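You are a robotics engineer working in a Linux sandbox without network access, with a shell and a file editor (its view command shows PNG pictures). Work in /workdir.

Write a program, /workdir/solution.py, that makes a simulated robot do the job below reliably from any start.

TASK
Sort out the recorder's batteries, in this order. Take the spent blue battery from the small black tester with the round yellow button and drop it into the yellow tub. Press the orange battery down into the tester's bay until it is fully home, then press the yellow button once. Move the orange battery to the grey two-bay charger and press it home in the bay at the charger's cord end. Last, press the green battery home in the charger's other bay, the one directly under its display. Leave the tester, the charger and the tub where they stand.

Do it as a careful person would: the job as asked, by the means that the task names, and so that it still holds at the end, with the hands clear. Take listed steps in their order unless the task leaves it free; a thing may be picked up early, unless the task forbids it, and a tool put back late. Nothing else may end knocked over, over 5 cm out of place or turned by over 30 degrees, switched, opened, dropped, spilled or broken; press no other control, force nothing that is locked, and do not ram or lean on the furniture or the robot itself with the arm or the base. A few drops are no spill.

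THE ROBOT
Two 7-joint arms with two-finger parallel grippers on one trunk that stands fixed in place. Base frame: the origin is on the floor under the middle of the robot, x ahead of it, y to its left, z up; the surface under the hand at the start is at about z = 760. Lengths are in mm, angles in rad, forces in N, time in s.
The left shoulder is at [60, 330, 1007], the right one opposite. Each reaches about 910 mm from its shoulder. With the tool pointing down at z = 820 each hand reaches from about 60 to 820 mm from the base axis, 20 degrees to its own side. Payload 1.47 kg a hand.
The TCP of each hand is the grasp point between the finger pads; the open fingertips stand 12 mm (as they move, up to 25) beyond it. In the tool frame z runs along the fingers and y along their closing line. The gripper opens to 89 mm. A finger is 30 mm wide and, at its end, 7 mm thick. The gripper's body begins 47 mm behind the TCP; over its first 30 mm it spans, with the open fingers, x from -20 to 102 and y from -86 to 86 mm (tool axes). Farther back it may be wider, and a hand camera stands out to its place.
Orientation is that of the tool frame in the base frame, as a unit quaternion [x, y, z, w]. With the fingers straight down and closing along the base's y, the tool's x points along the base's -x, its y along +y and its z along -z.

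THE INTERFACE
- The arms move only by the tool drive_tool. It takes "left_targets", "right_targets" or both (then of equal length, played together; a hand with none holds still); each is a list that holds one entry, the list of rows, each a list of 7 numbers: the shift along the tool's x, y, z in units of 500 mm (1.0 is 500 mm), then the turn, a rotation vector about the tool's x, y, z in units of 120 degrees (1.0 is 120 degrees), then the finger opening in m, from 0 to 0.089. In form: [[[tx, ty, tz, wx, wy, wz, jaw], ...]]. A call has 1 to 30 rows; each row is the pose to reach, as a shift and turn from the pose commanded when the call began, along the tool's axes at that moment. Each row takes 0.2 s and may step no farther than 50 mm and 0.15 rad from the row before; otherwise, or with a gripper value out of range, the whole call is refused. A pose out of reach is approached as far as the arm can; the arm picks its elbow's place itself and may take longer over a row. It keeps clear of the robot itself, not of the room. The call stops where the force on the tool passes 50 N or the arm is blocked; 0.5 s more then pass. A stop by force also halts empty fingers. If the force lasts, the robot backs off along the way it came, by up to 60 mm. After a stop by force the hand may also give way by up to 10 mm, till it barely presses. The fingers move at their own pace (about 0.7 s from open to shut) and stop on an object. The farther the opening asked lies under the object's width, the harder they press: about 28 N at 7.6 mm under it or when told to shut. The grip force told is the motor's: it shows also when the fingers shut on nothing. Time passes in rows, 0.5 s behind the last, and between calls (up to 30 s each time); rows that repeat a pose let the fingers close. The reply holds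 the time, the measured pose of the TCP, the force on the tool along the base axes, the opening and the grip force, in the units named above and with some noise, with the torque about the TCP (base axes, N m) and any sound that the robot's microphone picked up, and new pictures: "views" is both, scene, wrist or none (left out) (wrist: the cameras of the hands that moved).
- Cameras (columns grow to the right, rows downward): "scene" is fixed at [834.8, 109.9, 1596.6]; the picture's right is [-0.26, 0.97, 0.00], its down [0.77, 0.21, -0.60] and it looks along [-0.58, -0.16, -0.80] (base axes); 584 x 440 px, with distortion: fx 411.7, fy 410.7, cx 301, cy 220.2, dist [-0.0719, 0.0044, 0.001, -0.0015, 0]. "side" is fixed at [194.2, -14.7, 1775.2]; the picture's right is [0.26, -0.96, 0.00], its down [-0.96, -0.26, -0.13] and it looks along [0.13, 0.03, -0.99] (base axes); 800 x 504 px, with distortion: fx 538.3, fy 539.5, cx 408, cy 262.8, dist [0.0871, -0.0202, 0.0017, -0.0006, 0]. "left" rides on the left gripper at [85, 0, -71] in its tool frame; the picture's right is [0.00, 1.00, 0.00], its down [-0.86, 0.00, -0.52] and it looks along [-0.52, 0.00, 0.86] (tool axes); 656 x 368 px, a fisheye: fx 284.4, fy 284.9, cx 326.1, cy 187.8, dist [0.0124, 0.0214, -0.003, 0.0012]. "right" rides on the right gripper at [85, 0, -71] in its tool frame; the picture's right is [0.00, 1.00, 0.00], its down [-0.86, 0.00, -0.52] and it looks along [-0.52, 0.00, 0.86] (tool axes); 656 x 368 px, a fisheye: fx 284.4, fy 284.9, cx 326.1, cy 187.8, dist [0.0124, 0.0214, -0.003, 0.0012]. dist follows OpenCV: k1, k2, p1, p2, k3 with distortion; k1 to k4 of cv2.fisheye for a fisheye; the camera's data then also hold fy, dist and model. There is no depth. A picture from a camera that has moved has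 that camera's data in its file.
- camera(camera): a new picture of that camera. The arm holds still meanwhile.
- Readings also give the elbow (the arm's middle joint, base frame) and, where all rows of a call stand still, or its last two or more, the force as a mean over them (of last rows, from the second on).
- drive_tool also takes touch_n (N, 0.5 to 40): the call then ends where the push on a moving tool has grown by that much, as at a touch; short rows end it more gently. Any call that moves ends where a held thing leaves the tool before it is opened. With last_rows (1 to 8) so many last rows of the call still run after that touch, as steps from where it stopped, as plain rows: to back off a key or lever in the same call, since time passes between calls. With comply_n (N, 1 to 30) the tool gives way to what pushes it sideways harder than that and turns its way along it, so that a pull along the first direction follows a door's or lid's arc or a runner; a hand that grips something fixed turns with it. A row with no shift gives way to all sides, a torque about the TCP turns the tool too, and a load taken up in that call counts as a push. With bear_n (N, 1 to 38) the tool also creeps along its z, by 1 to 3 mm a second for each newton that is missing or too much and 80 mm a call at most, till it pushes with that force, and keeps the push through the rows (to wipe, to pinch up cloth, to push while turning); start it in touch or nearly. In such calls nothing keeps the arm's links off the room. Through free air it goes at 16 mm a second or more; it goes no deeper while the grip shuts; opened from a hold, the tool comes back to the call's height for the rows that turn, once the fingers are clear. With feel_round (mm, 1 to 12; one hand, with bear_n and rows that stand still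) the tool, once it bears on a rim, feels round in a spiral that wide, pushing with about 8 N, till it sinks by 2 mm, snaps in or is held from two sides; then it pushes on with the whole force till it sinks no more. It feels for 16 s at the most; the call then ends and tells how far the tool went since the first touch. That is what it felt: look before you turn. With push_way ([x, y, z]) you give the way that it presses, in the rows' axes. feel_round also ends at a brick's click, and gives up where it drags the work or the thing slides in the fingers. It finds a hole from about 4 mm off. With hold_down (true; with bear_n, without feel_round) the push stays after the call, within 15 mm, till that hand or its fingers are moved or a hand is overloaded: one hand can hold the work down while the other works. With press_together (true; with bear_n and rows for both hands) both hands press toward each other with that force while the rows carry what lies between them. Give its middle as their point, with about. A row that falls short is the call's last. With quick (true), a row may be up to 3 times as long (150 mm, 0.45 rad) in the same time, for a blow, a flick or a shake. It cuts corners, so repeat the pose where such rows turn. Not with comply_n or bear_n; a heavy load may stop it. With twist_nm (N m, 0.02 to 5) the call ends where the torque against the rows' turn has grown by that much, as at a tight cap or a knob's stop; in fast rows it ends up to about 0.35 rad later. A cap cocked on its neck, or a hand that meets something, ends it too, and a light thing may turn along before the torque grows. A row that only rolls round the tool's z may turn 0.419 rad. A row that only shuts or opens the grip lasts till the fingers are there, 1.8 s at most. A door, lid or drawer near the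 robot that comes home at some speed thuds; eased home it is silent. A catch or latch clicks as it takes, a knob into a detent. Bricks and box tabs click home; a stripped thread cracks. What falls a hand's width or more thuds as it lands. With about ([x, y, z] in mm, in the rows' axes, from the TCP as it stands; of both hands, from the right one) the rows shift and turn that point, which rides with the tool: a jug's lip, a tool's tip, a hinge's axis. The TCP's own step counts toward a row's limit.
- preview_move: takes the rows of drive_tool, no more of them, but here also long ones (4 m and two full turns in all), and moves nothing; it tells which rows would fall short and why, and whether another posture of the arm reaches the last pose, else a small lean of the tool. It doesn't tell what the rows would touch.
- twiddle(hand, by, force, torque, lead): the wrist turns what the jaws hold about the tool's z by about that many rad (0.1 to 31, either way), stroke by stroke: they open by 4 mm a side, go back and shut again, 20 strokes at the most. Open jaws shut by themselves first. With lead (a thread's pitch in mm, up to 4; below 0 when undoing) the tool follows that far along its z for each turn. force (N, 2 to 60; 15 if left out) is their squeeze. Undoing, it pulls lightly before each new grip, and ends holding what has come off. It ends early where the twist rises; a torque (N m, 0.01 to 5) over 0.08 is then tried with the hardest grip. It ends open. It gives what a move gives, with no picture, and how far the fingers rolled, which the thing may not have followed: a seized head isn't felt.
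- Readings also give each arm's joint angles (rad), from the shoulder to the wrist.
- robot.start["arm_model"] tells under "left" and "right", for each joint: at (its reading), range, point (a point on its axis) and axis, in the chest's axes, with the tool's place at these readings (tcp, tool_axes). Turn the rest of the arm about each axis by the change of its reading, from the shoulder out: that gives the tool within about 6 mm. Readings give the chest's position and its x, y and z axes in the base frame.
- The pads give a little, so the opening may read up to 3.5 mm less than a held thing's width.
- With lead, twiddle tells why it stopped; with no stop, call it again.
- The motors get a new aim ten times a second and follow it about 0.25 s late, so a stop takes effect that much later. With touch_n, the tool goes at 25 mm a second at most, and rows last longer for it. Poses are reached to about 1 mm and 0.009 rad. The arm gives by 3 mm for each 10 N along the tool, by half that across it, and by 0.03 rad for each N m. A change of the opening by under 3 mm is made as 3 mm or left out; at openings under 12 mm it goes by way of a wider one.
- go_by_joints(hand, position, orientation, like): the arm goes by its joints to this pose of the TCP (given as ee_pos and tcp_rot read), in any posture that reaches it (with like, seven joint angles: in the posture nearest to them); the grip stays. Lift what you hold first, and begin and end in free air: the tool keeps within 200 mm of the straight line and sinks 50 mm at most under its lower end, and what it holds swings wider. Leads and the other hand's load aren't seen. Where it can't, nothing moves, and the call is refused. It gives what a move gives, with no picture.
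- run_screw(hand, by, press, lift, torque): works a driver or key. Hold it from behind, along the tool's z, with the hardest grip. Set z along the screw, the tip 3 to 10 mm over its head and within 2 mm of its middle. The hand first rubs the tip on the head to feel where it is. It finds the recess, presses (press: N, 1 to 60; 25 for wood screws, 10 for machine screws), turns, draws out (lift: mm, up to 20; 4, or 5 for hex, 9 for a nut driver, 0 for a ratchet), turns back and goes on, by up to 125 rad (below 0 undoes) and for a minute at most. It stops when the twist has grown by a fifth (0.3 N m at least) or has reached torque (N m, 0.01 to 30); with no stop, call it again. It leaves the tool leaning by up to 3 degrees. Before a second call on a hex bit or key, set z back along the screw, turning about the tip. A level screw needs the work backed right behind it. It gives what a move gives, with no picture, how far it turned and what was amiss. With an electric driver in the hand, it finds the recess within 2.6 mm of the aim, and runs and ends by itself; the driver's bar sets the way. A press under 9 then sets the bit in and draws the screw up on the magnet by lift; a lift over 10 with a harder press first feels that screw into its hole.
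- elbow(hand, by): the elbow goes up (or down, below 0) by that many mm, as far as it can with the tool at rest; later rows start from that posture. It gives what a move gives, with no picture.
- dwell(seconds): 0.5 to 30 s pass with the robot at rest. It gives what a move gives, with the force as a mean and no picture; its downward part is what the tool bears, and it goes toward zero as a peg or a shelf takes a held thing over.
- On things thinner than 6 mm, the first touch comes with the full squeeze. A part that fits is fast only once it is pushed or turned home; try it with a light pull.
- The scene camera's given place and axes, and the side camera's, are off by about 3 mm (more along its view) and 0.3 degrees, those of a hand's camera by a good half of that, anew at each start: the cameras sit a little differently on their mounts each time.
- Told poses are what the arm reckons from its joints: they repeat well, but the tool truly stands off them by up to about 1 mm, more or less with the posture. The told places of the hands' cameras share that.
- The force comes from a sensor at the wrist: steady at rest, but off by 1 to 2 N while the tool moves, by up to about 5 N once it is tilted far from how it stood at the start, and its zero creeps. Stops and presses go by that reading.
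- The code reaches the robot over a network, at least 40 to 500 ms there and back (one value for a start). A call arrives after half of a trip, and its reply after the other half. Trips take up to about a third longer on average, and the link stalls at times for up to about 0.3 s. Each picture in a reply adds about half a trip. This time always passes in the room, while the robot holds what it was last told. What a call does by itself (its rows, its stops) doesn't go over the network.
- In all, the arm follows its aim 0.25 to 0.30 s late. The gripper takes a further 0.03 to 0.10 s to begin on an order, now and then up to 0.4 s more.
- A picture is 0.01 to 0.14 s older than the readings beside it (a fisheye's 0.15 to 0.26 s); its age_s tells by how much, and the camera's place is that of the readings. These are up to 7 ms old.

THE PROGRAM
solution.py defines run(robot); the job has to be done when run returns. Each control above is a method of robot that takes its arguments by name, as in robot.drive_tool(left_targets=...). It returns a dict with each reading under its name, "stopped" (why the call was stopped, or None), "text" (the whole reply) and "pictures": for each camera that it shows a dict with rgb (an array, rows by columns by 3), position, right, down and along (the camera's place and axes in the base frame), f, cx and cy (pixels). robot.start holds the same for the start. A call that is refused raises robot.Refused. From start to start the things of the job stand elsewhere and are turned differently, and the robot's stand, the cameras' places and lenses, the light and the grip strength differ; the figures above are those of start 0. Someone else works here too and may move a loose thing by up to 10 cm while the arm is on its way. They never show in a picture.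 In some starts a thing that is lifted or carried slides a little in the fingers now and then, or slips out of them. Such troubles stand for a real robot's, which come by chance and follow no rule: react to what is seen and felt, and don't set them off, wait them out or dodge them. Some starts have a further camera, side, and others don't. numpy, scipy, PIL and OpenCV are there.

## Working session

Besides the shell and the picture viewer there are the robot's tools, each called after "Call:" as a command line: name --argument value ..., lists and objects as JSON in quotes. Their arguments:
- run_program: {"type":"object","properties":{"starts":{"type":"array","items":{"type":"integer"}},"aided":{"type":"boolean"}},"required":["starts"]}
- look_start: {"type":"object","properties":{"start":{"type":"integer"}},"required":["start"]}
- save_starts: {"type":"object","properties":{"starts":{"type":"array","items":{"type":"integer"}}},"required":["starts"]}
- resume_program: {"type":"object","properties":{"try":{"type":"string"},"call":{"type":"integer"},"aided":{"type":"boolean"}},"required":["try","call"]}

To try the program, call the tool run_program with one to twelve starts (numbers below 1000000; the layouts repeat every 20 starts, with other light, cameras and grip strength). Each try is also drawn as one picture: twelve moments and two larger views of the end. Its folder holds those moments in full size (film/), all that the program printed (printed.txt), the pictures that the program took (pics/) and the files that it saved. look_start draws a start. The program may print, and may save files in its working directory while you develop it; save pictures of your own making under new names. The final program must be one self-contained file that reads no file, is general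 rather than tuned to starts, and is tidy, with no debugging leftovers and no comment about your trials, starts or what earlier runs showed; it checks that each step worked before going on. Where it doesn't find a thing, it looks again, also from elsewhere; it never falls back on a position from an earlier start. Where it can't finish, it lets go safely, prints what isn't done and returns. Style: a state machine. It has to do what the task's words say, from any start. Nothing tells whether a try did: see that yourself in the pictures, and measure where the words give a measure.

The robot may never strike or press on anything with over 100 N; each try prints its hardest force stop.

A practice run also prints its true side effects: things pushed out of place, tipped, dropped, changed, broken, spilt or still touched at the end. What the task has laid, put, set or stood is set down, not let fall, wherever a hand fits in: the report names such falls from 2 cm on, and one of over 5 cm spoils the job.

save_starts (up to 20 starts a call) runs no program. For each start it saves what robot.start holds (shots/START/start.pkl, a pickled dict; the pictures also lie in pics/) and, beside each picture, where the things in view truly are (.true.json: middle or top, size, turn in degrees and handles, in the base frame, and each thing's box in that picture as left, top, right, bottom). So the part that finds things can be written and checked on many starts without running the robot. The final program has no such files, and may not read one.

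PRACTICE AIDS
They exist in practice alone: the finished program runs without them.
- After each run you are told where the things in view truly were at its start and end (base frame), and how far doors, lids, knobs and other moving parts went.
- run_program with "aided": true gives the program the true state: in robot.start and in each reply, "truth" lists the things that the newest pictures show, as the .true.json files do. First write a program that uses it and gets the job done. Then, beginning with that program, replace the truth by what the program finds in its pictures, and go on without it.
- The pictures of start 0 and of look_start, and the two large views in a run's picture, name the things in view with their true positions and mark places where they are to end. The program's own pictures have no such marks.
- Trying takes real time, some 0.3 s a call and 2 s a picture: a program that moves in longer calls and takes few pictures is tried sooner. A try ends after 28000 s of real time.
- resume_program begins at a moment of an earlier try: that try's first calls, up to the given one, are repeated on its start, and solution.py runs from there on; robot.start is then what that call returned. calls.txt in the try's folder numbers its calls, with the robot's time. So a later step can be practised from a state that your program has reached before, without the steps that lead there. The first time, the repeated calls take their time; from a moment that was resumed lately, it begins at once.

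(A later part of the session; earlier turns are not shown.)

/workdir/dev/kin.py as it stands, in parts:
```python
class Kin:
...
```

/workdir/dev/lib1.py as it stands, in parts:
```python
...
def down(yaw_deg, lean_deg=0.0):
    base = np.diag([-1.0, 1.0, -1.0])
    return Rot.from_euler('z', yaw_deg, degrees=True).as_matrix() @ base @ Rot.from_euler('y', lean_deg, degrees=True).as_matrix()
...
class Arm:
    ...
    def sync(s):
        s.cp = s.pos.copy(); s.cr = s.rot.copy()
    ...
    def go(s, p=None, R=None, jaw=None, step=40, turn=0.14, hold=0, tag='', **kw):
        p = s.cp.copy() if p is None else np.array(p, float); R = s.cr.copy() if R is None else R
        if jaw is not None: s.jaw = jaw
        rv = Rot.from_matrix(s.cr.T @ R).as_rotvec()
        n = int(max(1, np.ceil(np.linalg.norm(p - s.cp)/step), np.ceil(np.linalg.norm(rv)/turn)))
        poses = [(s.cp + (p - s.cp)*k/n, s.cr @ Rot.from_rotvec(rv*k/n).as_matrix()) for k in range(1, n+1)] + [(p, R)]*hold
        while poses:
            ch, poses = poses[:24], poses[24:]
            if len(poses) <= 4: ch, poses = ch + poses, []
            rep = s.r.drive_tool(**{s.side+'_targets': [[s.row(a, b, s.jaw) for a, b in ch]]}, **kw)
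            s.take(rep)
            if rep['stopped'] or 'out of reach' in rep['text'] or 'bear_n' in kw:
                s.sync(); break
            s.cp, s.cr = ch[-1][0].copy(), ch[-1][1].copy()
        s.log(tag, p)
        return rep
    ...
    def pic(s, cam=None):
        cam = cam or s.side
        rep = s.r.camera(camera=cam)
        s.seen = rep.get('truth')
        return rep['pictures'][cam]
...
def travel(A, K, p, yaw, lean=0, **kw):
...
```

View /workdir/v/a.png

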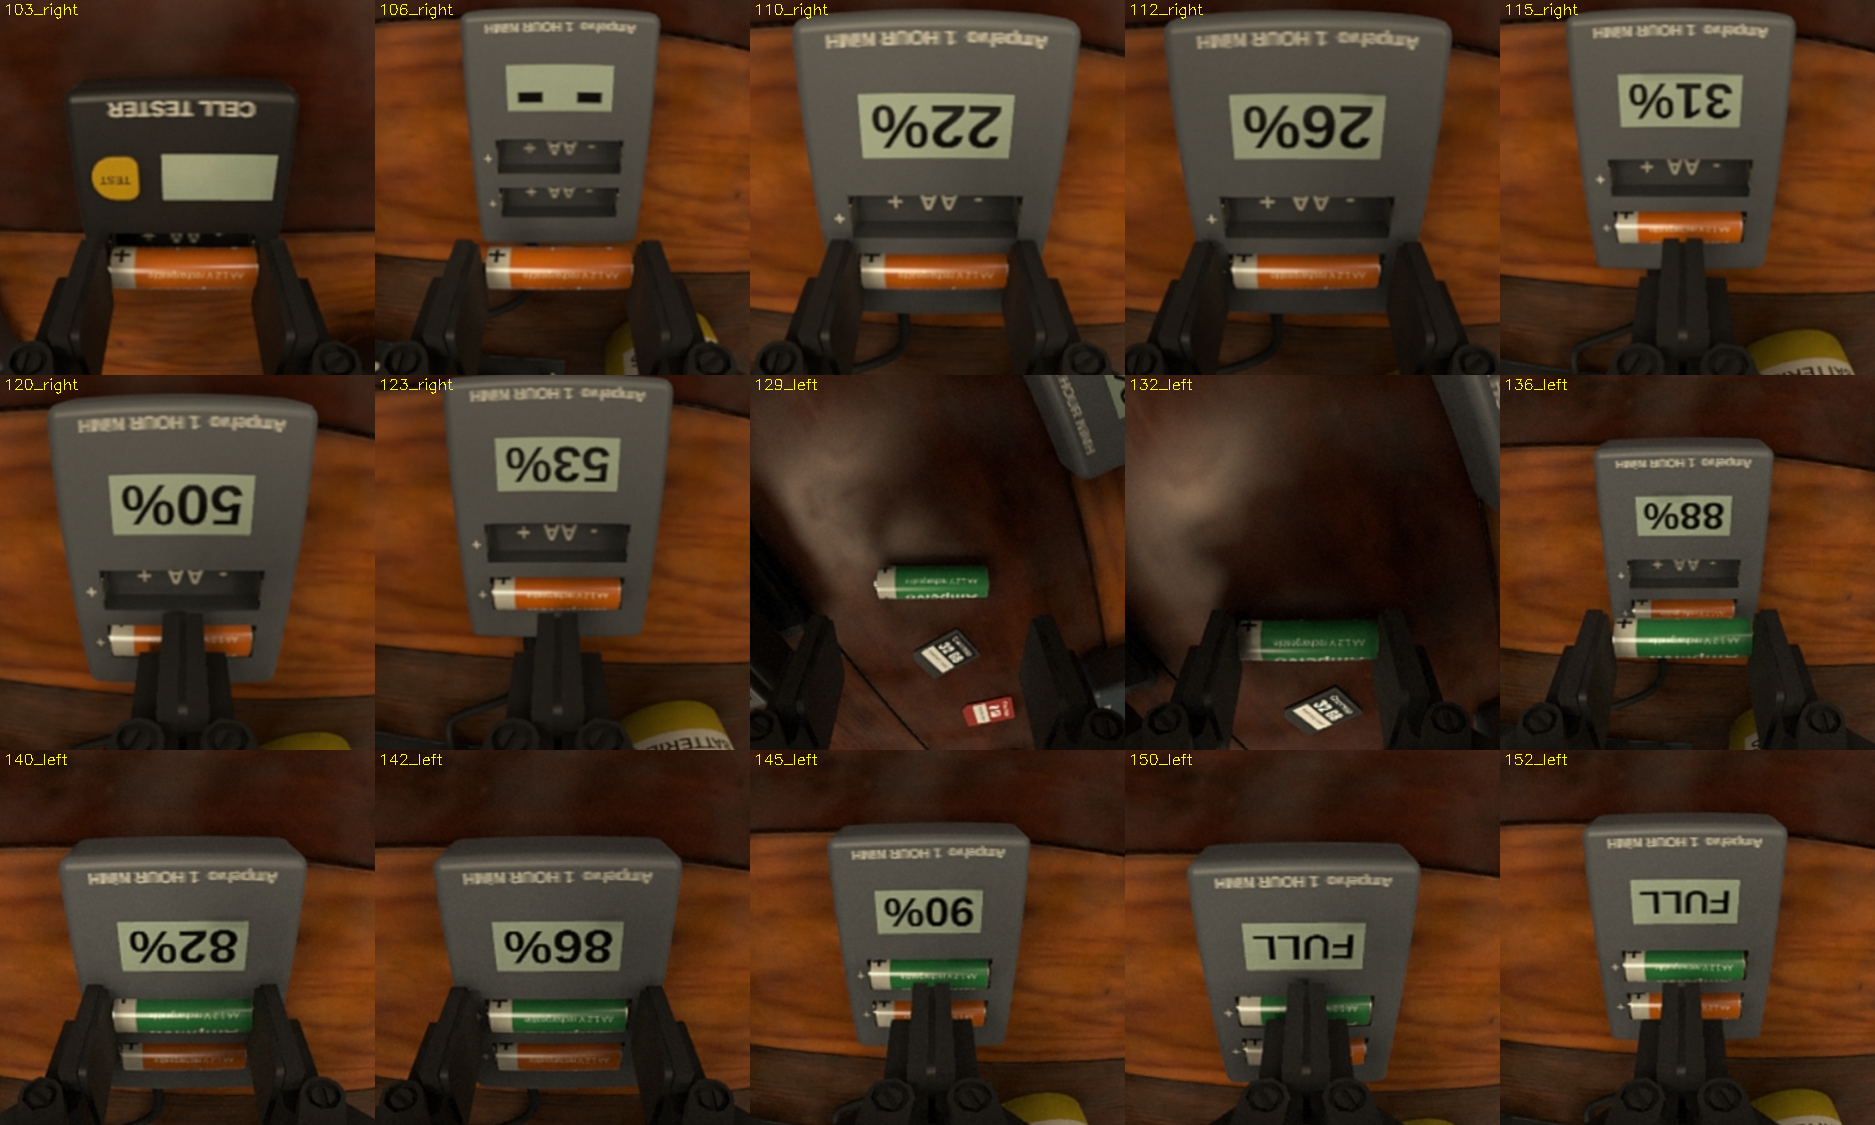

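```bash
cd /workdir; cat > dev/e7.py <<'E'
def run(robot):
    R = Arm(robot, 'right'); L = Arm(robot, 'left'); K = Kin(robot.start, 'right'); KL = Kin(robot.start, 'left')
    known = {}
    def note(tr):
        for t in tr or []:
            n = t['name']
            if n == 'rechargeable battery':
                n = 'orange' if t['centre'][1] < known['front charger bay']['top'][1] else 'green'
            known[n] = t
    note([t for t in robot.start['truth'] if 'rech' not in t['name']]); note(robot.start['truth'])
    data = []
    def snap(A, tag):
        p = A.pic(); note(A.seen)
        data.append(dict(tag=tag, side=A.side, pic=p, known=dict(known), seen=A.seen, pos=A.pos, rot=A.rot))
    def cam_over(A, K, xy, h, yaw, lean, **kw):
        Rm = down(yaw, lean)
        travel(A, K, np.array([xy[0], xy[1], 760+h]) - Rm @ [85, 0, -71], yaw, lean, **kw); A.sync()
    cam_over(L, KL, (600, 150), 300, 180, 25); snap(L, 'survey')
    L.go([330, 350, 1050], down(180))
    cam_over(R, K, (430, -130), 300, 180, 25); snap(R, 'survey')
    R.go(R.cp, down(180))
    t = known['tester bay']['top']
    travel(R, K, [t[0], t[1], 880], 180, jaw=60); snap(R, 'testerH')
    t = known['tester bay']['top']
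    travel(R, K, [t[0]+10, t[1], 835], 180); snap(R, 'testerA')
    travel(R, K, [t[0]-25, t[1], 880], 180); snap(R, 'testerC')
    travel(R, K, [t[0]+20, t[1], 850], 270); snap(R, 'testerB')
    travel(R, K, [t[0]+20, t[1], 850], 90); snap(R, 'testerD')
    R.go([t[0], t[1], 920])
    u = known['used battery tub']['centre']
    travel(R, K, [u[0]+60, u[1], 920], 180); snap(R, 'tubfar')
    u = known['used battery tub']['centre']
    travel(R, K, [u[0], u[1], 890], 180); snap(R, 'tub')
    for A, KK, n in ((R, K, 'orange'), (L, KL, 'green')):
        o = known[n]; c = o['centre']
        yaw = o['yaw'] + 90
        if abs((yaw - (15 if A is R else -15) + 180) % 360 - 180) < 40: yaw += 180
        A.go([A.cp[0], A.cp[1], max(920, A.cp[2])])
        travel(A, KK, [c[0], c[1], 900], yaw, jaw=60); snap(A, n+'H')
        c = known[n]['centre']
        A.go([c[0], c[1], 900]); A.go([c[0], c[1], 850], touch_n=3); snap(A, n+'L')
        A.go([c[0], c[1], 930])
        if A is R: travel(R, K, [330, -350, 1050], 180)
    t = known['front charger bay']['top']
    travel(L, KL, [t[0], t[1], 900], 184); snap(L, 'chargerH')
    travel(L, KL, [t[0], t[1], 840], 184); snap(L, 'chargerA')
    travel(L, KL, [t[0]-35, t[1], 890], 184); snap(L, 'chargerC')
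    travel(L, KL, [t[0]+5, t[1], 860], 274); snap(L, 'chargerB')
    travel(L, KL, [t[0]+5, t[1], 860], 94); snap(L, 'chargerD')
    pickle.dump(data, open('data.pkl', 'wb'))
E
cat dev/lib1.py dev/kin.py dev/e7.py | sed 's/^        s.log(tag, p)/        if rep["stopped"] or "out of reach" in rep["text"]: s.log(tag, p)/; s/^    print(.   q.*$//' > solution.py
```

```text
(no output)
```

Call:
run_program --starts '[1,2]' --aided true

```text
start 1: the program ran to its end; ended at 69 s after 50 calls; force stops 0; side effects: none; picture: runs/009_start1/film.png
truly, at the start (base frame, mm): alkaline battery middle [519.0, -190.0, 779.0], turned 90.0 degrees; used battery tub middle [324.0, -133.0, 803.0], turned 103.0 degrees; rechargeable battery middle [421.0, -221.0, 767.0], turned 49.0 degrees; tester bay top [519.0, -190.0, 771.0], turned 90.0 degrees; test key middle [549.0, -169.0, 781.0], slid to -0.0 (shut 0.0, open 1.0); rear charger bay top [437.0, -52.0, 777.0], turned 94.0 degrees; rechargeable battery middle [524.0, 20.0, 767.0], turned 20.0 degrees; front charger bay top [459.0, -50.0, 777.0], turned 94.0 degrees; headphones middle [371.0, -350.0, 800.0], turned 90.0 degrees; card backup drive plug middle [287.0, 108.0, 828.0], turned 90.0 degrees; battery charger plug middle [287.0, 12.0, 828.0], turned 90.0 degrees; battery tester middle [540.0, -190.0, 770.0], turned 90.0 degrees; copy key middle [504.0, 148.0, 792.0], slid to -0.0 (shut 0.0, open 1.0); card backup drive cord middle [350.0, 132.0, 768.0]; card backup drive middle [480.0, 150.0, 776.0], turned 85.0 degrees; battery charger cord middle [344.0, -19.0, 768.0]
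truly, at the end (base frame, mm): alkaline battery middle [519.0, -190.0, 779.0], turned 90.0 degrees; used battery tub middle [324.0, -133.0, 803.0], turned 103.0 degrees; rechargeable battery middle [421.0, -221.0, 767.0], turned 49.0 degrees; tester bay top [519.0, -190.0, 771.0], turned 90.0 degrees; test key middle [549.0, -169.0, 781.0], slid to -0.0 (shut 0.0, open 1.0); rear charger bay top [437.0, -52.0, 777.0], turned 94.0 degrees; rechargeable battery middle [524.0, 20.0, 767.0], turned 20.0 degrees; front charger bay top [459.0, -50.0, 777.0], turned 94.0 degrees; battery charger middle [465.0, -50.0, 773.0], turned 94.0 degrees; battery charger cord middle [344.0, -19.0, 768.0]; battery tester middle [540.0, -190.0, 770.0], turned 90.0 degrees; battery charger plug middle [287.0, 12.0, 828.0], turned 90.0 degrees; memory card middle [599.0, 67.0, 761.0], turned 102.0 degrees; copy key middle [504.0, 148.0, 792.0], slid to -0.0 (shut 0.0, open 1.0); card backup drive middle [480.0, 150.0, 776.0], turned 85.0 degrees; card backup drive plug middle [287.0, 108.0, 828.0], turned 90.0 degrees
truly, parts that move: test key slides from 0 (shut) to 1 (open) mm: -0 at the start, -0 to -0 on the way, -0 at the end; copy key slides from 0 (shut) to 1 (open) mm: -0 at the start, -0 to -0 on the way, -0 at the end; power switch slides from 0 (shut) to 9 (open) mm: 0 at the start, 0 to 0 on the way, 0 at the end

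start 2: the program ran to its end; ended at 85 s after 50 calls; force stops 0; side effects: none; picture: runs/009_start2/film.png
truly, at the start (base frame, mm): alkaline battery middle [469.0, -190.0, 779.0], turned 90.0 degrees; used battery tub middle [261.0, -136.0, 803.0], turned -121.0 degrees; rechargeable battery middle [390.0, -242.0, 767.0], turned -28.0 degrees; tester bay top [469.0, -190.0, 771.0], turned 90.0 degrees; test key middle [499.0, -169.0, 781.0], slid to -0.0 (shut 0.0, open 1.0); rear charger bay top [387.0, -52.0, 777.0], turned 94.0 degrees; rechargeable battery middle [469.0, 31.0, 767.0], turned -80.0 degrees; front charger bay top [409.0, -50.0, 777.0], turned 94.0 degrees; headphones middle [321.0, -350.0, 800.0], turned 90.0 degrees; copy key middle [454.0, 148.0, 792.0], slid to -0.0 (shut 0.0, open 1.0); battery charger middle [415.0, -50.0, 773.0], turned 94.0 degrees; battery charger plug middle [237.0, 12.0, 828.0], turned 90.0 degrees; card backup drive middle [430.0, 150.0, 776.0], turned 85.0 degrees; memory card middle [549.0, 67.0, 761.0], turned 102.0 degrees; card backup drive plug middle [237.0, 108.0, 828.0], turned 90.0 degrees; memory card middle [544.0, 128.0, 761.0], turned 81.0 degrees
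truly, at the end (base frame, mm): alkaline battery middle [469.0, -190.0, 779.0], turned 90.0 degrees; used battery tub middle [261.0, -136.0, 803.0], turned -121.0 degrees; rechargeable battery middle [390.0, -242.0, 767.0], turned -28.0 degrees; tester bay top [469.0, -190.0, 771.0], turned 90.0 degrees; test key middle [499.0, -169.0, 781.0], slid to -0.0 (shut 0.0, open 1.0); rear charger bay top [387.0, -52.0, 777.0], turned 94.0 degrees; rechargeable battery middle [469.0, 31.0, 767.0], turned -80.0 degrees; front charger bay top [409.0, -50.0, 777.0], turned 94.0 degrees; battery charger middle [415.0, -50.0, 773.0], turned 94.0 degrees; battery charger cord middle [294.0, -19.0, 768.0]; battery charger plug middle [237.0, 12.0, 828.0], turned 90.0 degrees; battery tester middle [490.0, -190.0, 770.0], turned 90.0 degrees; memory card middle [549.0, 67.0, 761.0], turned 102.0 degrees; copy key middle [454.0, 148.0, 792.0], slid to -0.0 (shut 0.0, open 1.0); card backup drive middle [430.0, 150.0, 776.0], turned 85.0 degrees; card backup drive plug middle [237.0, 108.0, 828.0], turned 90.0 degrees
truly, parts that move: test key slides from 0 (shut) to 1 (open) mm: -0 at the start, -0 to -0 on the way, -0 at the end; copy key slides from 0 (shut) to 1 (open) mm: -0 at the start, -0 to -0 on the way, -0 at the end; desk stand clutch turns from 0 (shut) to 120 (open) degrees: 0 at the start, 0 to 0 on the way, 0 at the end; desk stand column slides from 0 (shut) to 65 (open) mm: -0 at the start, -0 to -0 on the way, -0 at the end; power switch slides from 0 (shut) to 9 (open) mm: 0 at the start, 0 to 0 on the way, 0 at the end
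```

```bash
cd /workdir; ls runs runs/*start1 runs/*start2; cat runs/*start1/printed.txt runs/*start2/printed.txt | cut -c1-300
```

```text
runs:
002_start0
003_start0
004_start0
005_start0
006_start0
007_start0
008_start0
009_start1
009_start2

runs/009_start1:
calls.txt
data.pkl
film
film.png
pics
printed.txt
solution.py

runs/009_start2:
calls.txt
data.pkl
film
film.png
pics
printed.txt
solution.py
```

Call:
run_program --starts '[3,4,5,6,7,8,12,13,15,16]' --aided true

```text
start 3: the program ran to its end; ended at 72 s after 50 calls; force stops 0; side effects: none; picture: runs/010_start3/film.png
truly, at the start (base frame, mm): alkaline battery middle [569.0, -140.0, 779.0], turned 90.0 degrees; used battery tub middle [354.0, -149.0, 803.0], turned -165.0 degrees; rechargeable battery middle [484.0, -91.0, 767.0], turned -6.0 degrees; tester bay top [569.0, -140.0, 771.0], turned 90.0 degrees; test key middle [599.0, -119.0, 781.0], slid to -0.0 (shut 0.0, open 1.0); rear charger bay top [487.0, -2.0, 777.0], turned 94.0 degrees; rechargeable battery middle [718.0, 120.0, 767.0], turned 8.0 degrees; front charger bay top [509.0, 0.0, 777.0], turned 94.0 degrees; card backup drive plug middle [337.0, 158.0, 828.0], turned 90.0 degrees; battery charger plug middle [337.0, 62.0, 828.0], turned 90.0 degrees; card backup drive cord middle [400.0, 182.0, 768.0]; battery charger cord middle [394.0, 31.0, 768.0]; copy key middle [554.0, 198.0, 792.0], slid to -0.0 (shut 0.0, open 1.0); card backup drive middle [530.0, 200.0, 776.0], turned 85.0 degrees; battery charger middle [515.0, 0.0, 773.0], turned 94.0 degrees; headphones middle [421.0, -300.0, 800.0], turned 90.0 degrees
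truly, at the end (base frame, mm): alkaline battery middle [569.0, -140.0, 779.0], turned 90.0 degrees; used battery tub middle [354.0, -149.0, 803.0], turned -165.0 degrees; rechargeable battery middle [484.0, -91.0, 767.0], turned -6.0 degrees; tester bay top [569.0, -140.0, 771.0], turned 90.0 degrees; test key middle [599.0, -119.0, 781.0], slid to -0.0 (shut 0.0, open 1.0); rear charger bay top [487.0, -2.0, 777.0], turned 94.0 degrees; rechargeable battery middle [718.0, 120.0, 767.0], turned 8.0 degrees; front charger bay top [509.0, 0.0, 777.0], turned 94.0 degrees; battery charger middle [515.0, 0.0, 773.0], turned 94.0 degrees; battery charger cord middle [394.0, 31.0, 768.0]; battery charger plug middle [337.0, 62.0, 828.0], turned 90.0 degrees; battery tester middle [590.0, -140.0, 770.0], turned 90.0 degrees; memory card middle [649.0, 117.0, 761.0], turned 102.0 degrees; copy key middle [554.0, 198.0, 792.0], slid to -0.0 (shut 0.0, open 1.0); card backup drive middle [530.0, 200.0, 776.0], turned 85.0 degrees; card backup drive plug middle [337.0, 158.0, 828.0], turned 90.0 degrees
truly, parts that move: test key slides from 0 (shut) to 1 (open) mm: -0 at the start, -0 to -0 on the way, -0 at the end; copy key slides from 0 (shut) to 1 (open) mm: -0 at the start, -0 to -0 on the way, -0 at the end; power switch slides from 0 (shut) to 9 (open) mm: 0 at the start, 0 to 0 on the way, 0 at the end; desk stand clutch turns from 0 (shut) to 120 (open) degrees: 0 at the start, 0 to 0 on the way, 0 at the end; desk stand column slides from 0 (shut) to 65 (open) mm: -0 at the start, -0 to -0 on the way, -0 at the end; red wing screw turns from 0 (shut) to 120 (open) degrees: 0 at the start, 0 to 0 on the way, 0 at the end

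start 4: the program ran to its end; ended at 75 s after 50 calls; force stops 0; side effects: none; picture: runs/010_start4/film.png
truly, at the start (base frame, mm): alkaline battery middle [469.0, -140.0, 779.0], turned 90.0 degrees; used battery tub middle [240.0, -134.0, 803.0], turned -40.0 degrees; rechargeable battery middle [350.0, -109.0, 767.0], turned 131.0 degrees; tester bay top [469.0, -140.0, 771.0], turned 90.0 degrees; test key middle [499.0, -119.0, 781.0], slid to -0.0 (shut 0.0, open 1.0); rear charger bay top [387.0, -2.0, 777.0], turned 94.0 degrees; rechargeable battery middle [456.0, 100.0, 767.0], turned -174.0 degrees; front charger bay top [409.0, 0.0, 777.0], turned 94.0 degrees; battery charger plug middle [237.0, 62.0, 828.0], turned 90.0 degrees; card backup drive plug middle [237.0, 158.0, 828.0], turned 90.0 degrees; battery charger middle [415.0, 0.0, 773.0], turned 94.0 degrees; copy key middle [454.0, 198.0, 792.0], slid to -0.0 (shut 0.0, open 1.0); battery charger cord middle [294.0, 31.0, 768.0]; card backup drive middle [430.0, 200.0, 776.0], turned 85.0 degrees; card backup drive cord middle [300.0, 182.0, 768.0]; memory card middle [549.0, 117.0, 761.0], turned 102.0 degrees
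truly, at the end (base frame, mm): alkaline battery middle [469.0, -140.0, 779.0], turned 90.0 degrees; used battery tub middle [240.0, -134.0, 803.0], turned -40.0 degrees; rechargeable battery middle [350.0, -109.0, 767.0], turned 131.0 degrees; tester bay top [469.0, -140.0, 771.0], turned 90.0 degrees; test key middle [499.0, -119.0, 781.0], slid to -0.0 (shut 0.0, open 1.0); rear charger bay top [387.0, -2.0, 777.0], turned 94.0 degrees; rechargeable battery middle [456.0, 100.0, 767.0], turned -174.0 degrees; front charger bay top [409.0, 0.0, 777.0], turned 94.0 degrees; battery charger middle [415.0, 0.0, 773.0], turned 94.0 degrees; battery charger cord middle [294.0, 31.0, 768.0]; battery charger plug middle [237.0, 62.0, 828.0], turned 90.0 degrees; battery tester middle [490.0, -140.0, 770.0], turned 90.0 degrees; memory card middle [549.0, 117.0, 761.0], turned 102.0 degrees; copy key middle [454.0, 198.0, 792.0], slid to -0.0 (shut 0.0, open 1.0); card backup drive middle [430.0, 200.0, 776.0], turned 85.0 degrees; card backup drive plug middle [237.0, 158.0, 828.0], turned 90.0 degrees
truly, parts that move: test key slides from 0 (shut) to 1 (open) mm: -0 at the start, -0 to -0 on the way, -0 at the end; copy key slides from 0 (shut) to 1 (open) mm: -0 at the start, -0 to -0 on the way, -0 at the end; desk stand clutch turns from 0 (shut) to 120 (open) degrees: 0 at the start, 0 to 0 on the way, 0 at the end; power switch slides from 0 (shut) to 9 (open) mm: 0 at the start, 0 to 0 on the way, 0 at the end

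start 5: the program ran to its end; ended at 80 s after 50 calls; force stops 0; side effects: none; picture: runs/010_start5/film.png
truly, at the start (base frame, mm): alkaline battery middle [519.0, -140.0, 779.0], turned 90.0 degrees; used battery tub middle [276.0, -147.0, 803.0], turned 167.0 degrees; rechargeable battery middle [394.0, -148.0, 767.0], turned 27.0 degrees; tester bay top [519.0, -140.0, 771.0], turned 90.0 degrees; test key middle [549.0, -119.0, 781.0], slid to -0.0 (shut 0.0, open 1.0); rear charger bay top [437.0, -2.0, 777.0], turned 94.0 degrees; rechargeable battery middle [585.0, 44.0, 767.0], turned 66.0 degrees; front charger bay top [459.0, 0.0, 777.0], turned 94.0 degrees; battery charger plug middle [287.0, 62.0, 828.0], turned 90.0 degrees; card backup drive plug middle [287.0, 158.0, 828.0], turned 90.0 degrees; headphones middle [371.0, -300.0, 800.0], turned 90.0 degrees; battery charger cord middle [344.0, 31.0, 768.0]; battery charger middle [465.0, 0.0, 773.0], turned 94.0 degrees; card backup drive cord middle [350.0, 182.0, 768.0]; copy key middle [504.0, 198.0, 792.0], slid to -0.0 (shut 0.0, open 1.0); card backup drive middle [480.0, 200.0, 776.0], turned 85.0 degrees
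truly, at the end (base frame, mm): alkaline battery middle [519.0, -140.0, 779.0], turned 90.0 degrees; used battery tub middle [276.0, -147.0, 803.0], turned 167.0 degrees; rechargeable battery middle [394.0, -148.0, 767.0], turned 27.0 degrees; tester bay top [519.0, -140.0, 771.0], turned 90.0 degrees; test key middle [549.0, -119.0, 781.0], slid to -0.0 (shut 0.0, open 1.0); rear charger bay top [437.0, -2.0, 777.0], turned 94.0 degrees; rechargeable battery middle [585.0, 44.0, 767.0], turned 66.0 degrees; front charger bay top [459.0, 0.0, 777.0], turned 94.0 degrees; battery charger middle [465.0, 0.0, 773.0], turned 94.0 degrees; battery charger cord middle [344.0, 31.0, 768.0]; battery charger plug middle [287.0, 62.0, 828.0], turned 90.0 degrees; battery tester middle [540.0, -140.0, 770.0], turned 90.0 degrees; memory card middle [599.0, 117.0, 761.0], turned 102.0 degrees; copy key middle [504.0, 198.0, 792.0], slid to -0.0 (shut 0.0, open 1.0); card backup drive middle [480.0, 200.0, 776.0], turned 85.0 degrees; card backup drive plug middle [287.0, 158.0, 828.0], turned 90.0 degrees
truly, parts that move: test key slides from 0 (shut) to 1 (open) mm: -0 at the start, -0 to -0 on the way, -0 at the end; copy key slides from 0 (shut) to 1 (open) mm: -0 at the start, -0 to -0 on the way, -0 at the end; power switch slides from 0 (shut) to 9 (open) mm: 0 at the start, 0 to 0 on the way, 0 at the end

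start 6: the program ran to its end; ended at 96 s after 50 calls; force stops 0; side effects: none; picture: runs/010_start6/film.png
truly, at the start (base frame, mm): alkaline battery middle [519.0, -190.0, 779.0], turned 90.0 degrees; used battery tub middle [300.0, -127.0, 803.0], turned -77.0 degrees; rechargeable battery middle [394.0, -212.0, 767.0], turned 1.0 degrees; tester bay top [519.0, -190.0, 771.0], turned 90.0 degrees; test key middle [549.0, -169.0, 781.0], slid to -0.0 (shut 0.0, open 1.0); rear charger bay top [437.0, -52.0, 777.0], turned 94.0 degrees; rechargeable battery middle [486.0, 61.0, 767.0], turned -97.0 degrees; front charger bay top [459.0, -50.0, 777.0], turned 94.0 degrees; battery charger plug middle [287.0, 12.0, 828.0], turned 90.0 degrees; card backup drive plug middle [287.0, 108.0, 828.0], turned 90.0 degrees; headphones middle [371.0, -350.0, 800.0], turned 90.0 degrees; battery charger cord middle [344.0, -19.0, 768.0]; card backup drive cord middle [350.0, 132.0, 768.0]; battery charger middle [465.0, -50.0, 773.0], turned 94.0 degrees; copy key middle [504.0, 148.0, 792.0], slid to -0.0 (shut 0.0, open 1.0); card backup drive middle [480.0, 150.0, 776.0], turned 85.0 degrees
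truly, at the end (base frame, mm): alkaline battery middle [519.0, -190.0, 779.0], turned 90.0 degrees; used battery tub middle [300.0, -127.0, 803.0], turned -77.0 degrees; rechargeable battery middle [394.0, -212.0, 767.0], turned 1.0 degrees; tester bay top [519.0, -190.0, 771.0], turned 90.0 degrees; test key middle [549.0, -169.0, 781.0], slid to -0.0 (shut 0.0, open 1.0); rear charger bay top [437.0, -52.0, 777.0], turned 94.0 degrees; rechargeable battery middle [486.0, 61.0, 767.0], turned -97.0 degrees; front charger bay top [459.0, -50.0, 777.0], turned 94.0 degrees; battery charger middle [465.0, -50.0, 773.0], turned 94.0 degrees; battery charger cord middle [344.0, -19.0, 768.0]; battery charger plug middle [287.0, 12.0, 828.0], turned 90.0 degrees; battery tester middle [540.0, -190.0, 770.0], turned 90.0 degrees; memory card middle [599.0, 67.0, 761.0], turned 102.0 degrees; copy key middle [504.0, 148.0, 792.0], slid to -0.0 (shut 0.0, open 1.0); card backup drive middle [480.0, 150.0, 776.0], turned 85.0 degrees; card backup drive plug middle [287.0, 108.0, 828.0], turned 90.0 degrees
truly, parts that move: test key slides from 0 (shut) to 1 (open) mm: -0 at the start, -0 to -0 on the way, -0 at the end; copy key slides from 0 (shut) to 1 (open) mm: -0 at the start, -0 to -0 on the way, -0 at the end; power switch slides from 0 (shut) to 9 (open) mm: 0 at the start, 0 to 0 on the way, 0 at the end

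start 7: the program ran to its end; ended at 70 s after 50 calls; force stops 0; side effects: none; picture: runs/010_start7/film.png
truly, at the start (base frame, mm): alkaline battery middle [569.0, -90.0, 779.0], turned 90.0 degrees; used battery tub middle [372.0, -52.0, 803.0], turned 110.0 degrees; rechargeable battery middle [462.0, -57.0, 767.0], turned 89.0 degrees; tester bay top [569.0, -90.0, 771.0], turned 90.0 degrees; test key middle [599.0, -69.0, 781.0], slid to -0.0 (shut 0.0, open 1.0); rear charger bay top [487.0, 48.0, 777.0], turned 94.0 degrees; rechargeable battery middle [701.0, 217.0, 767.0], turned 33.0 degrees; front charger bay top [509.0, 50.0, 777.0], turned 94.0 degrees; card backup drive plug middle [337.0, 208.0, 828.0], turned 90.0 degrees; battery charger plug middle [337.0, 112.0, 828.0], turned 90.0 degrees; headphones middle [421.0, -250.0, 800.0], turned 90.0 degrees; card backup drive cord middle [400.0, 232.0, 768.0]; copy key middle [554.0, 248.0, 792.0], slid to -0.0 (shut 0.0, open 1.0); battery charger cord middle [394.0, 81.0, 768.0]; card backup drive middle [530.0, 250.0, 776.0], turned 85.0 degrees; battery charger middle [515.0, 50.0, 773.0], turned 94.0 degrees
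truly, at the end (base frame, mm): alkaline battery middle [569.0, -90.0, 779.0], turned 90.0 degrees; used battery tub middle [372.0, -52.0, 803.0], turned 110.0 degrees; rechargeable battery middle [462.0, -57.0, 767.0], turned 89.0 degrees; tester bay top [569.0, -90.0, 771.0], turned 90.0 degrees; test key middle [599.0, -69.0, 781.0], slid to -0.0 (shut 0.0, open 1.0); rear charger bay top [487.0, 48.0, 777.0], turned 94.0 degrees; rechargeable battery middle [701.0, 217.0, 767.0], turned 33.0 degrees; front charger bay top [509.0, 50.0, 777.0], turned 94.0 degrees; battery charger middle [515.0, 50.0, 773.0], turned 94.0 degrees; battery charger cord middle [394.0, 81.0, 768.0]; battery charger plug middle [337.0, 112.0, 828.0], turned 90.0 degrees; battery tester middle [590.0, -90.0, 770.0], turned 90.0 degrees; memory card middle [649.0, 167.0, 761.0], turned 102.0 degrees; copy key middle [554.0, 248.0, 792.0], slid to -0.0 (shut 0.0, open 1.0); card backup drive middle [530.0, 250.0, 776.0], turned 85.0 degrees; card backup drive plug middle [337.0, 208.0, 828.0], turned 90.0 degrees
truly, parts that move: test key slides from 0 (shut) to 1 (open) mm: -0 at the start, -0 to -0 on the way, -0 at the end; copy key slides from 0 (shut) to 1 (open) mm: -0 at the start, -0 to -0 on the way, -0 at the end; desk stand clutch turns from 0 (shut) to 120 (open) degrees: 0 at the start, 0 to 0 on the way, 0 at the end; red wing screw turns from 0 (shut) to 120 (open) degrees: 0 at the start, 0 to 0 on the way, 0 at the end

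start 8: the program ran to its end; ended at 72 s after 50 calls; force stops 0; side effects: none; picture: runs/010_start8/film.png
truly, at the start (base frame, mm): alkaline battery middle [519.0, -90.0, 779.0], turned 90.0 degrees; used battery tub middle [338.0, -71.0, 803.0], turned -107.0 degrees; rechargeable battery middle [448.0, -60.0, 767.0], turned 149.0 degrees; tester bay top [519.0, -90.0, 771.0], turned 90.0 degrees; test key middle [549.0, -69.0, 781.0], slid to -0.0 (shut 0.0, open 1.0); rear charger bay top [437.0, 48.0, 777.0], turned 94.0 degrees; rechargeable battery middle [576.0, 122.0, 767.0], turned -25.0 degrees; front charger bay top [459.0, 50.0, 777.0], turned 94.0 degrees; card backup drive plug middle [287.0, 208.0, 828.0], turned 90.0 degrees; battery charger plug middle [287.0, 112.0, 828.0], turned 90.0 degrees; copy key middle [504.0, 248.0, 792.0], slid to -0.0 (shut 0.0, open 1.0); card backup drive middle [480.0, 250.0, 776.0], turned 85.0 degrees; card backup drive cord middle [350.0, 232.0, 768.0]; headphones middle [371.0, -250.0, 800.0], turned 90.0 degrees; battery charger cord middle [344.0, 81.0, 768.0]; battery charger middle [465.0, 50.0, 773.0], turned 94.0 degrees
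truly, at the end (base frame, mm): alkaline battery middle [519.0, -90.0, 779.0], turned 90.0 degrees; used battery tub middle [338.0, -71.0, 803.0], turned -107.0 degrees; rechargeable battery middle [448.0, -60.0, 767.0], turned 149.0 degrees; tester bay top [519.0, -90.0, 771.0], turned 90.0 degrees; test key middle [549.0, -69.0, 781.0], slid to -0.0 (shut 0.0, open 1.0); rear charger bay top [437.0, 48.0, 777.0], turned 94.0 degrees; rechargeable battery middle [576.0, 122.0, 767.0], turned -25.0 degrees; front charger bay top [459.0, 50.0, 777.0], turned 94.0 degrees; battery charger middle [465.0, 50.0, 773.0], turned 94.0 degrees; battery charger cord middle [344.0, 81.0, 768.0]; battery charger plug middle [287.0, 112.0, 828.0], turned 90.0 degrees; battery tester middle [540.0, -90.0, 770.0], turned 90.0 degrees; memory card middle [599.0, 167.0, 761.0], turned 102.0 degrees; copy key middle [504.0, 248.0, 792.0], slid to -0.0 (shut 0.0, open 1.0); card backup drive middle [480.0, 250.0, 776.0], turned 85.0 degrees; card backup drive plug middle [287.0, 208.0, 828.0], turned 90.0 degrees
truly, parts that move: test key slides from 0 (shut) to 1 (open) mm: -0 at the start, -0 to -0 on the way, -0 at the end; copy key slides from 0 (shut) to 1 (open) mm: -0 at the start, -0 to -0 on the way, -0 at the end

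start 12: the program ran to its end; ended at 82 s after 54 calls; force stops 0; side effects: none; picture: runs/010_start12/film.png
truly, at the start (base frame, mm): alkaline battery middle [519.0, -140.0, 779.0], turned 90.0 degrees; used battery tub middle [329.0, -82.0, 803.0], turned -72.0 degrees; rechargeable battery middle [450.0, -133.0, 767.0], turned -125.0 degrees; tester bay top [519.0, -140.0, 771.0], turned 90.0 degrees; test key middle [549.0, -119.0, 781.0], slid to -0.0 (shut 0.0, open 1.0); rear charger bay top [437.0, -2.0, 777.0], turned 94.0 degrees; rechargeable battery middle [569.0, 56.0, 767.0], turned -44.0 degrees; front charger bay top [459.0, 0.0, 777.0], turned 94.0 degrees; card backup drive plug middle [287.0, 158.0, 828.0], turned 90.0 degrees; battery charger plug middle [287.0, 62.0, 828.0], turned 90.0 degrees; card backup drive cord middle [350.0, 182.0, 768.0]; battery charger cord middle [344.0, 31.0, 768.0]; copy key middle [504.0, 198.0, 792.0], slid to -0.0 (shut 0.0, open 1.0); card backup drive middle [480.0, 200.0, 776.0], turned 85.0 degrees; battery charger middle [465.0, 0.0, 773.0], turned 94.0 degrees; headphones middle [371.0, -300.0, 800.0], turned 90.0 degrees
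truly, at the end (base frame, mm): alkaline battery middle [519.0, -140.0, 779.0], turned 90.0 degrees; used battery tub middle [329.0, -82.0, 803.0], turned -72.0 degrees; rechargeable battery middle [450.0, -133.0, 767.0], turned -125.0 degrees; tester bay top [519.0, -140.0, 771.0], turned 90.0 degrees; test key middle [549.0, -119.0, 781.0], slid to -0.0 (shut 0.0, open 1.0); rear charger bay top [437.0, -2.0, 777.0], turned 94.0 degrees; rechargeable battery middle [569.0, 56.0, 767.0], turned -44.0 degrees; front charger bay top [459.0, 0.0, 777.0], turned 94.0 degrees; battery charger middle [465.0, 0.0, 773.0], turned 94.0 degrees; battery charger cord middle [344.0, 31.0, 768.0]; battery charger plug middle [287.0, 62.0, 828.0], turned 90.0 degrees; battery tester middle [540.0, -140.0, 770.0], turned 90.0 degrees; memory card middle [599.0, 117.0, 761.0], turned 102.0 degrees; copy key middle [504.0, 198.0, 792.0], slid to -0.0 (shut 0.0, open 1.0); card backup drive middle [480.0, 200.0, 776.0], turned 85.0 degrees; card backup drive plug middle [287.0, 158.0, 828.0], turned 90.0 degrees
truly, parts that move: test key slides from 0 (shut) to 1 (open) mm: -0 at the start, -0 to -0 on the way, -0 at the end; copy key slides from 0 (shut) to 1 (open) mm: -0 at the start, -0 to -0 on the way, -0 at the end; power switch slides from 0 (shut) to 9 (open) mm: 0 at the start, 0 to 0 on the way, 0 at the end

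start 13: the program ran to its end; ended at 90 s after 50 calls; force stops 0; side effects: none; picture: runs/010_start13/film.png
truly, at the start (base frame, mm): alkaline battery middle [469.0, -190.0, 779.0], turned 90.0 degrees; used battery tub middle [232.0, -146.0, 803.0], turned 76.0 degrees; rechargeable battery middle [349.0, -170.0, 767.0], turned 133.0 degrees; tester bay top [469.0, -190.0, 771.0], turned 90.0 degrees; test key middle [499.0, -169.0, 781.0], slid to -0.0 (shut 0.0, open 1.0); rear charger bay top [387.0, -52.0, 777.0], turned 94.0 degrees; rechargeable battery middle [467.0, 64.0, 767.0], turned -123.0 degrees; front charger bay top [409.0, -50.0, 777.0], turned 94.0 degrees; battery charger plug middle [237.0, 12.0, 828.0], turned 90.0 degrees; card backup drive plug middle [237.0, 108.0, 828.0], turned 90.0 degrees; copy key middle [454.0, 148.0, 792.0], slid to -0.0 (shut 0.0, open 1.0); battery charger middle [415.0, -50.0, 773.0], turned 94.0 degrees; card backup drive middle [430.0, 150.0, 776.0], turned 85.0 degrees; battery charger cord middle [294.0, -19.0, 768.0]; card backup drive cord middle [300.0, 132.0, 768.0]; headphones middle [321.0, -350.0, 800.0], turned 90.0 degrees
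truly, at the end (base frame, mm): alkaline battery middle [469.0, -190.0, 779.0], turned 90.0 degrees; used battery tub middle [232.0, -146.0, 803.0], turned 76.0 degrees; rechargeable battery middle [349.0, -170.0, 767.0], turned 133.0 degrees; tester bay top [469.0, -190.0, 771.0], turned 90.0 degrees; test key middle [499.0, -169.0, 781.0], slid to -0.0 (shut 0.0, open 1.0); rear charger bay top [387.0, -52.0, 777.0], turned 94.0 degrees; rechargeable battery middle [467.0, 64.0, 767.0], turned -123.0 degrees; front charger bay top [409.0, -50.0, 777.0], turned 94.0 degrees; battery charger middle [415.0, -50.0, 773.0], turned 94.0 degrees; battery charger cord middle [294.0, -19.0, 768.0]; battery charger plug middle [237.0, 12.0, 828.0], turned 90.0 degrees; battery tester middle [490.0, -190.0, 770.0], turned 90.0 degrees; memory card middle [549.0, 67.0, 761.0], turned 102.0 degrees; copy key middle [454.0, 148.0, 792.0], slid to -0.0 (shut 0.0, open 1.0); card backup drive middle [430.0, 150.0, 776.0], turned 85.0 degrees; card backup drive plug middle [237.0, 108.0, 828.0], turned 90.0 degrees
truly, parts that move: test key slides from 0 (shut) to 1 (open) mm: -0 at the start, -0 to -0 on the way, -0 at the end; copy key slides from 0 (shut) to 1 (open) mm: -0 at the start, -0 to -0 on the way, -0 at the end; desk stand clutch turns from 0 (shut) to 120 (open) degrees: 0 at the start, 0 to 0 on the way, 0 at the end; desk stand column slides from 0 (shut) to 65 (open) mm: -0 at the start, -0 to -0 on the way, -0 at the end; power switch slides from 0 (shut) to 9 (open) mm: 0 at the start, 0 to 0 on the way, 0 at the end

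start 15: the program ran to its end; ended at 86 s after 50 calls; force stops 0; side effects: none; picture: runs/010_start15/film.png
truly, at the start (base frame, mm): alkaline battery middle [519.0, -140.0, 779.0], turned 90.0 degrees; used battery tub middle [279.0, -79.0, 803.0], turned -144.0 degrees; rechargeable battery middle [379.0, -71.0, 767.0], turned -65.0 degrees; tester bay top [519.0, -140.0, 771.0], turned 90.0 degrees; test key middle [549.0, -119.0, 781.0], slid to -0.0 (shut 0.0, open 1.0); rear charger bay top [437.0, -2.0, 777.0], turned 94.0 degrees; rechargeable battery middle [568.0, 60.0, 767.0], turned 7.0 degrees; front charger bay top [459.0, 0.0, 777.0], turned 94.0 degrees; card backup drive plug middle [287.0, 158.0, 828.0], turned 90.0 degrees; battery charger plug middle [287.0, 62.0, 828.0], turned 90.0 degrees; headphones middle [371.0, -300.0, 800.0], turned 90.0 degrees; card backup drive cord middle [350.0, 182.0, 768.0]; battery charger cord middle [344.0, 31.0, 768.0]; copy key middle [504.0, 198.0, 792.0], slid to -0.0 (shut 0.0, open 1.0); card backup drive middle [480.0, 200.0, 776.0], turned 85.0 degrees; battery charger middle [465.0, 0.0, 773.0], turned 94.0 degrees
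truly, at the end (base frame, mm): alkaline battery middle [519.0, -140.0, 779.0], turned 90.0 degrees; used battery tub middle [279.0, -79.0, 803.0], turned -144.0 degrees; rechargeable battery middle [379.0, -71.0, 767.0], turned -65.0 degrees; tester bay top [519.0, -140.0, 771.0], turned 90.0 degrees; test key middle [549.0, -119.0, 781.0], slid to -0.0 (shut 0.0, open 1.0); rear charger bay top [437.0, -2.0, 777.0], turned 94.0 degrees; rechargeable battery middle [568.0, 60.0, 767.0], turned 7.0 degrees; front charger bay top [459.0, 0.0, 777.0], turned 94.0 degrees; battery charger middle [465.0, 0.0, 773.0], turned 94.0 degrees; battery charger cord middle [344.0, 31.0, 768.0]; battery charger plug middle [287.0, 62.0, 828.0], turned 90.0 degrees; battery tester middle [540.0, -140.0, 770.0], turned 90.0 degrees; memory card middle [599.0, 117.0, 761.0], turned 102.0 degrees; copy key middle [504.0, 198.0, 792.0], slid to -0.0 (shut 0.0, open 1.0); card backup drive middle [480.0, 200.0, 776.0], turned 85.0 degrees; card backup drive plug middle [287.0, 158.0, 828.0], turned 90.0 degrees
truly, parts that move: test key slides from 0 (shut) to 1 (open) mm: -0 at the start, -0 to -0 on the way, -0 at the end; copy key slides from 0 (shut) to 1 (open) mm: -0 at the start, -0 to -0 on the way, -0 at the end; power switch slides from 0 (shut) to 9 (open) mm: 0 at the start, 0 to 0 on the way, 0 at the end

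start 16: the program ran to its end; ended at 88 s after 52 calls; force stops 0; side effects: none; picture: runs/010_start16/film.png
truly, at the start (base frame, mm): alkaline battery middle [569.0, -140.0, 779.0], turned 90.0 degrees; used battery tub middle [339.0, -127.0, 803.0], turned -88.0 degrees; rechargeable battery middle [494.0, -155.0, 767.0], turned 4.0 degrees; tester bay top [569.0, -140.0, 771.0], turned 90.0 degrees; test key middle [599.0, -119.0, 781.0], slid to -0.0 (shut 0.0, open 1.0); rear charger bay top [487.0, -2.0, 777.0], turned 94.0 degrees; rechargeable battery middle [685.0, 178.0, 767.0], turned -48.0 degrees; front charger bay top [509.0, 0.0, 777.0], turned 94.0 degrees; battery charger plug middle [337.0, 62.0, 828.0], turned 90.0 degrees; card backup drive plug middle [337.0, 158.0, 828.0], turned 90.0 degrees; battery charger cord middle [394.0, 31.0, 768.0]; card backup drive cord middle [400.0, 182.0, 768.0]; battery charger middle [515.0, 0.0, 773.0], turned 94.0 degrees; headphones middle [421.0, -300.0, 800.0], turned 90.0 degrees; copy key middle [554.0, 198.0, 792.0], slid to -0.0 (shut 0.0, open 1.0); card backup drive middle [530.0, 200.0, 776.0], turned 85.0 degrees
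truly, at the end (base frame, mm): alkaline battery middle [569.0, -140.0, 779.0], turned 90.0 degrees; used battery tub middle [339.0, -127.0, 803.0], turned -88.0 degrees; rechargeable battery middle [494.0, -155.0, 767.0], turned 4.0 degrees; tester bay top [569.0, -140.0, 771.0], turned 90.0 degrees; test key middle [599.0, -119.0, 781.0], slid to -0.0 (shut 0.0, open 1.0); rear charger bay top [487.0, -2.0, 777.0], turned 94.0 degrees; rechargeable battery middle [685.0, 178.0, 767.0], turned -48.0 degrees; front charger bay top [509.0, 0.0, 777.0], turned 94.0 degrees; battery charger middle [515.0, 0.0, 773.0], turned 94.0 degrees; battery charger cord middle [394.0, 31.0, 768.0]; battery charger plug middle [337.0, 62.0, 828.0], turned 90.0 degrees; battery tester middle [590.0, -140.0, 770.0], turned 90.0 degrees; memory card middle [649.0, 117.0, 761.0], turned 102.0 degrees; copy key middle [554.0, 198.0, 792.0], slid to -0.0 (shut 0.0, open 1.0); card backup drive middle [530.0, 200.0, 776.0], turned 85.0 degrees; card backup drive plug middle [337.0, 158.0, 828.0], turned 90.0 degrees
truly, parts that move: test key slides from 0 (shut) to 1 (open) mm: -0 at the start, -0 to -0 on the way, -0 at the end; copy key slides from 0 (shut) to 1 (open) mm: -0 at the start, -0 to -0 on the way, -0 at the end; desk stand clutch turns from 0 (shut) to 120 (open) degrees: 0 at the start, 0 to 0 on the way, 0 at the end; desk stand column slides from 0 (shut) to 65 (open) mm: -0 at the start, -0 to -0 on the way, -0 at the end
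```

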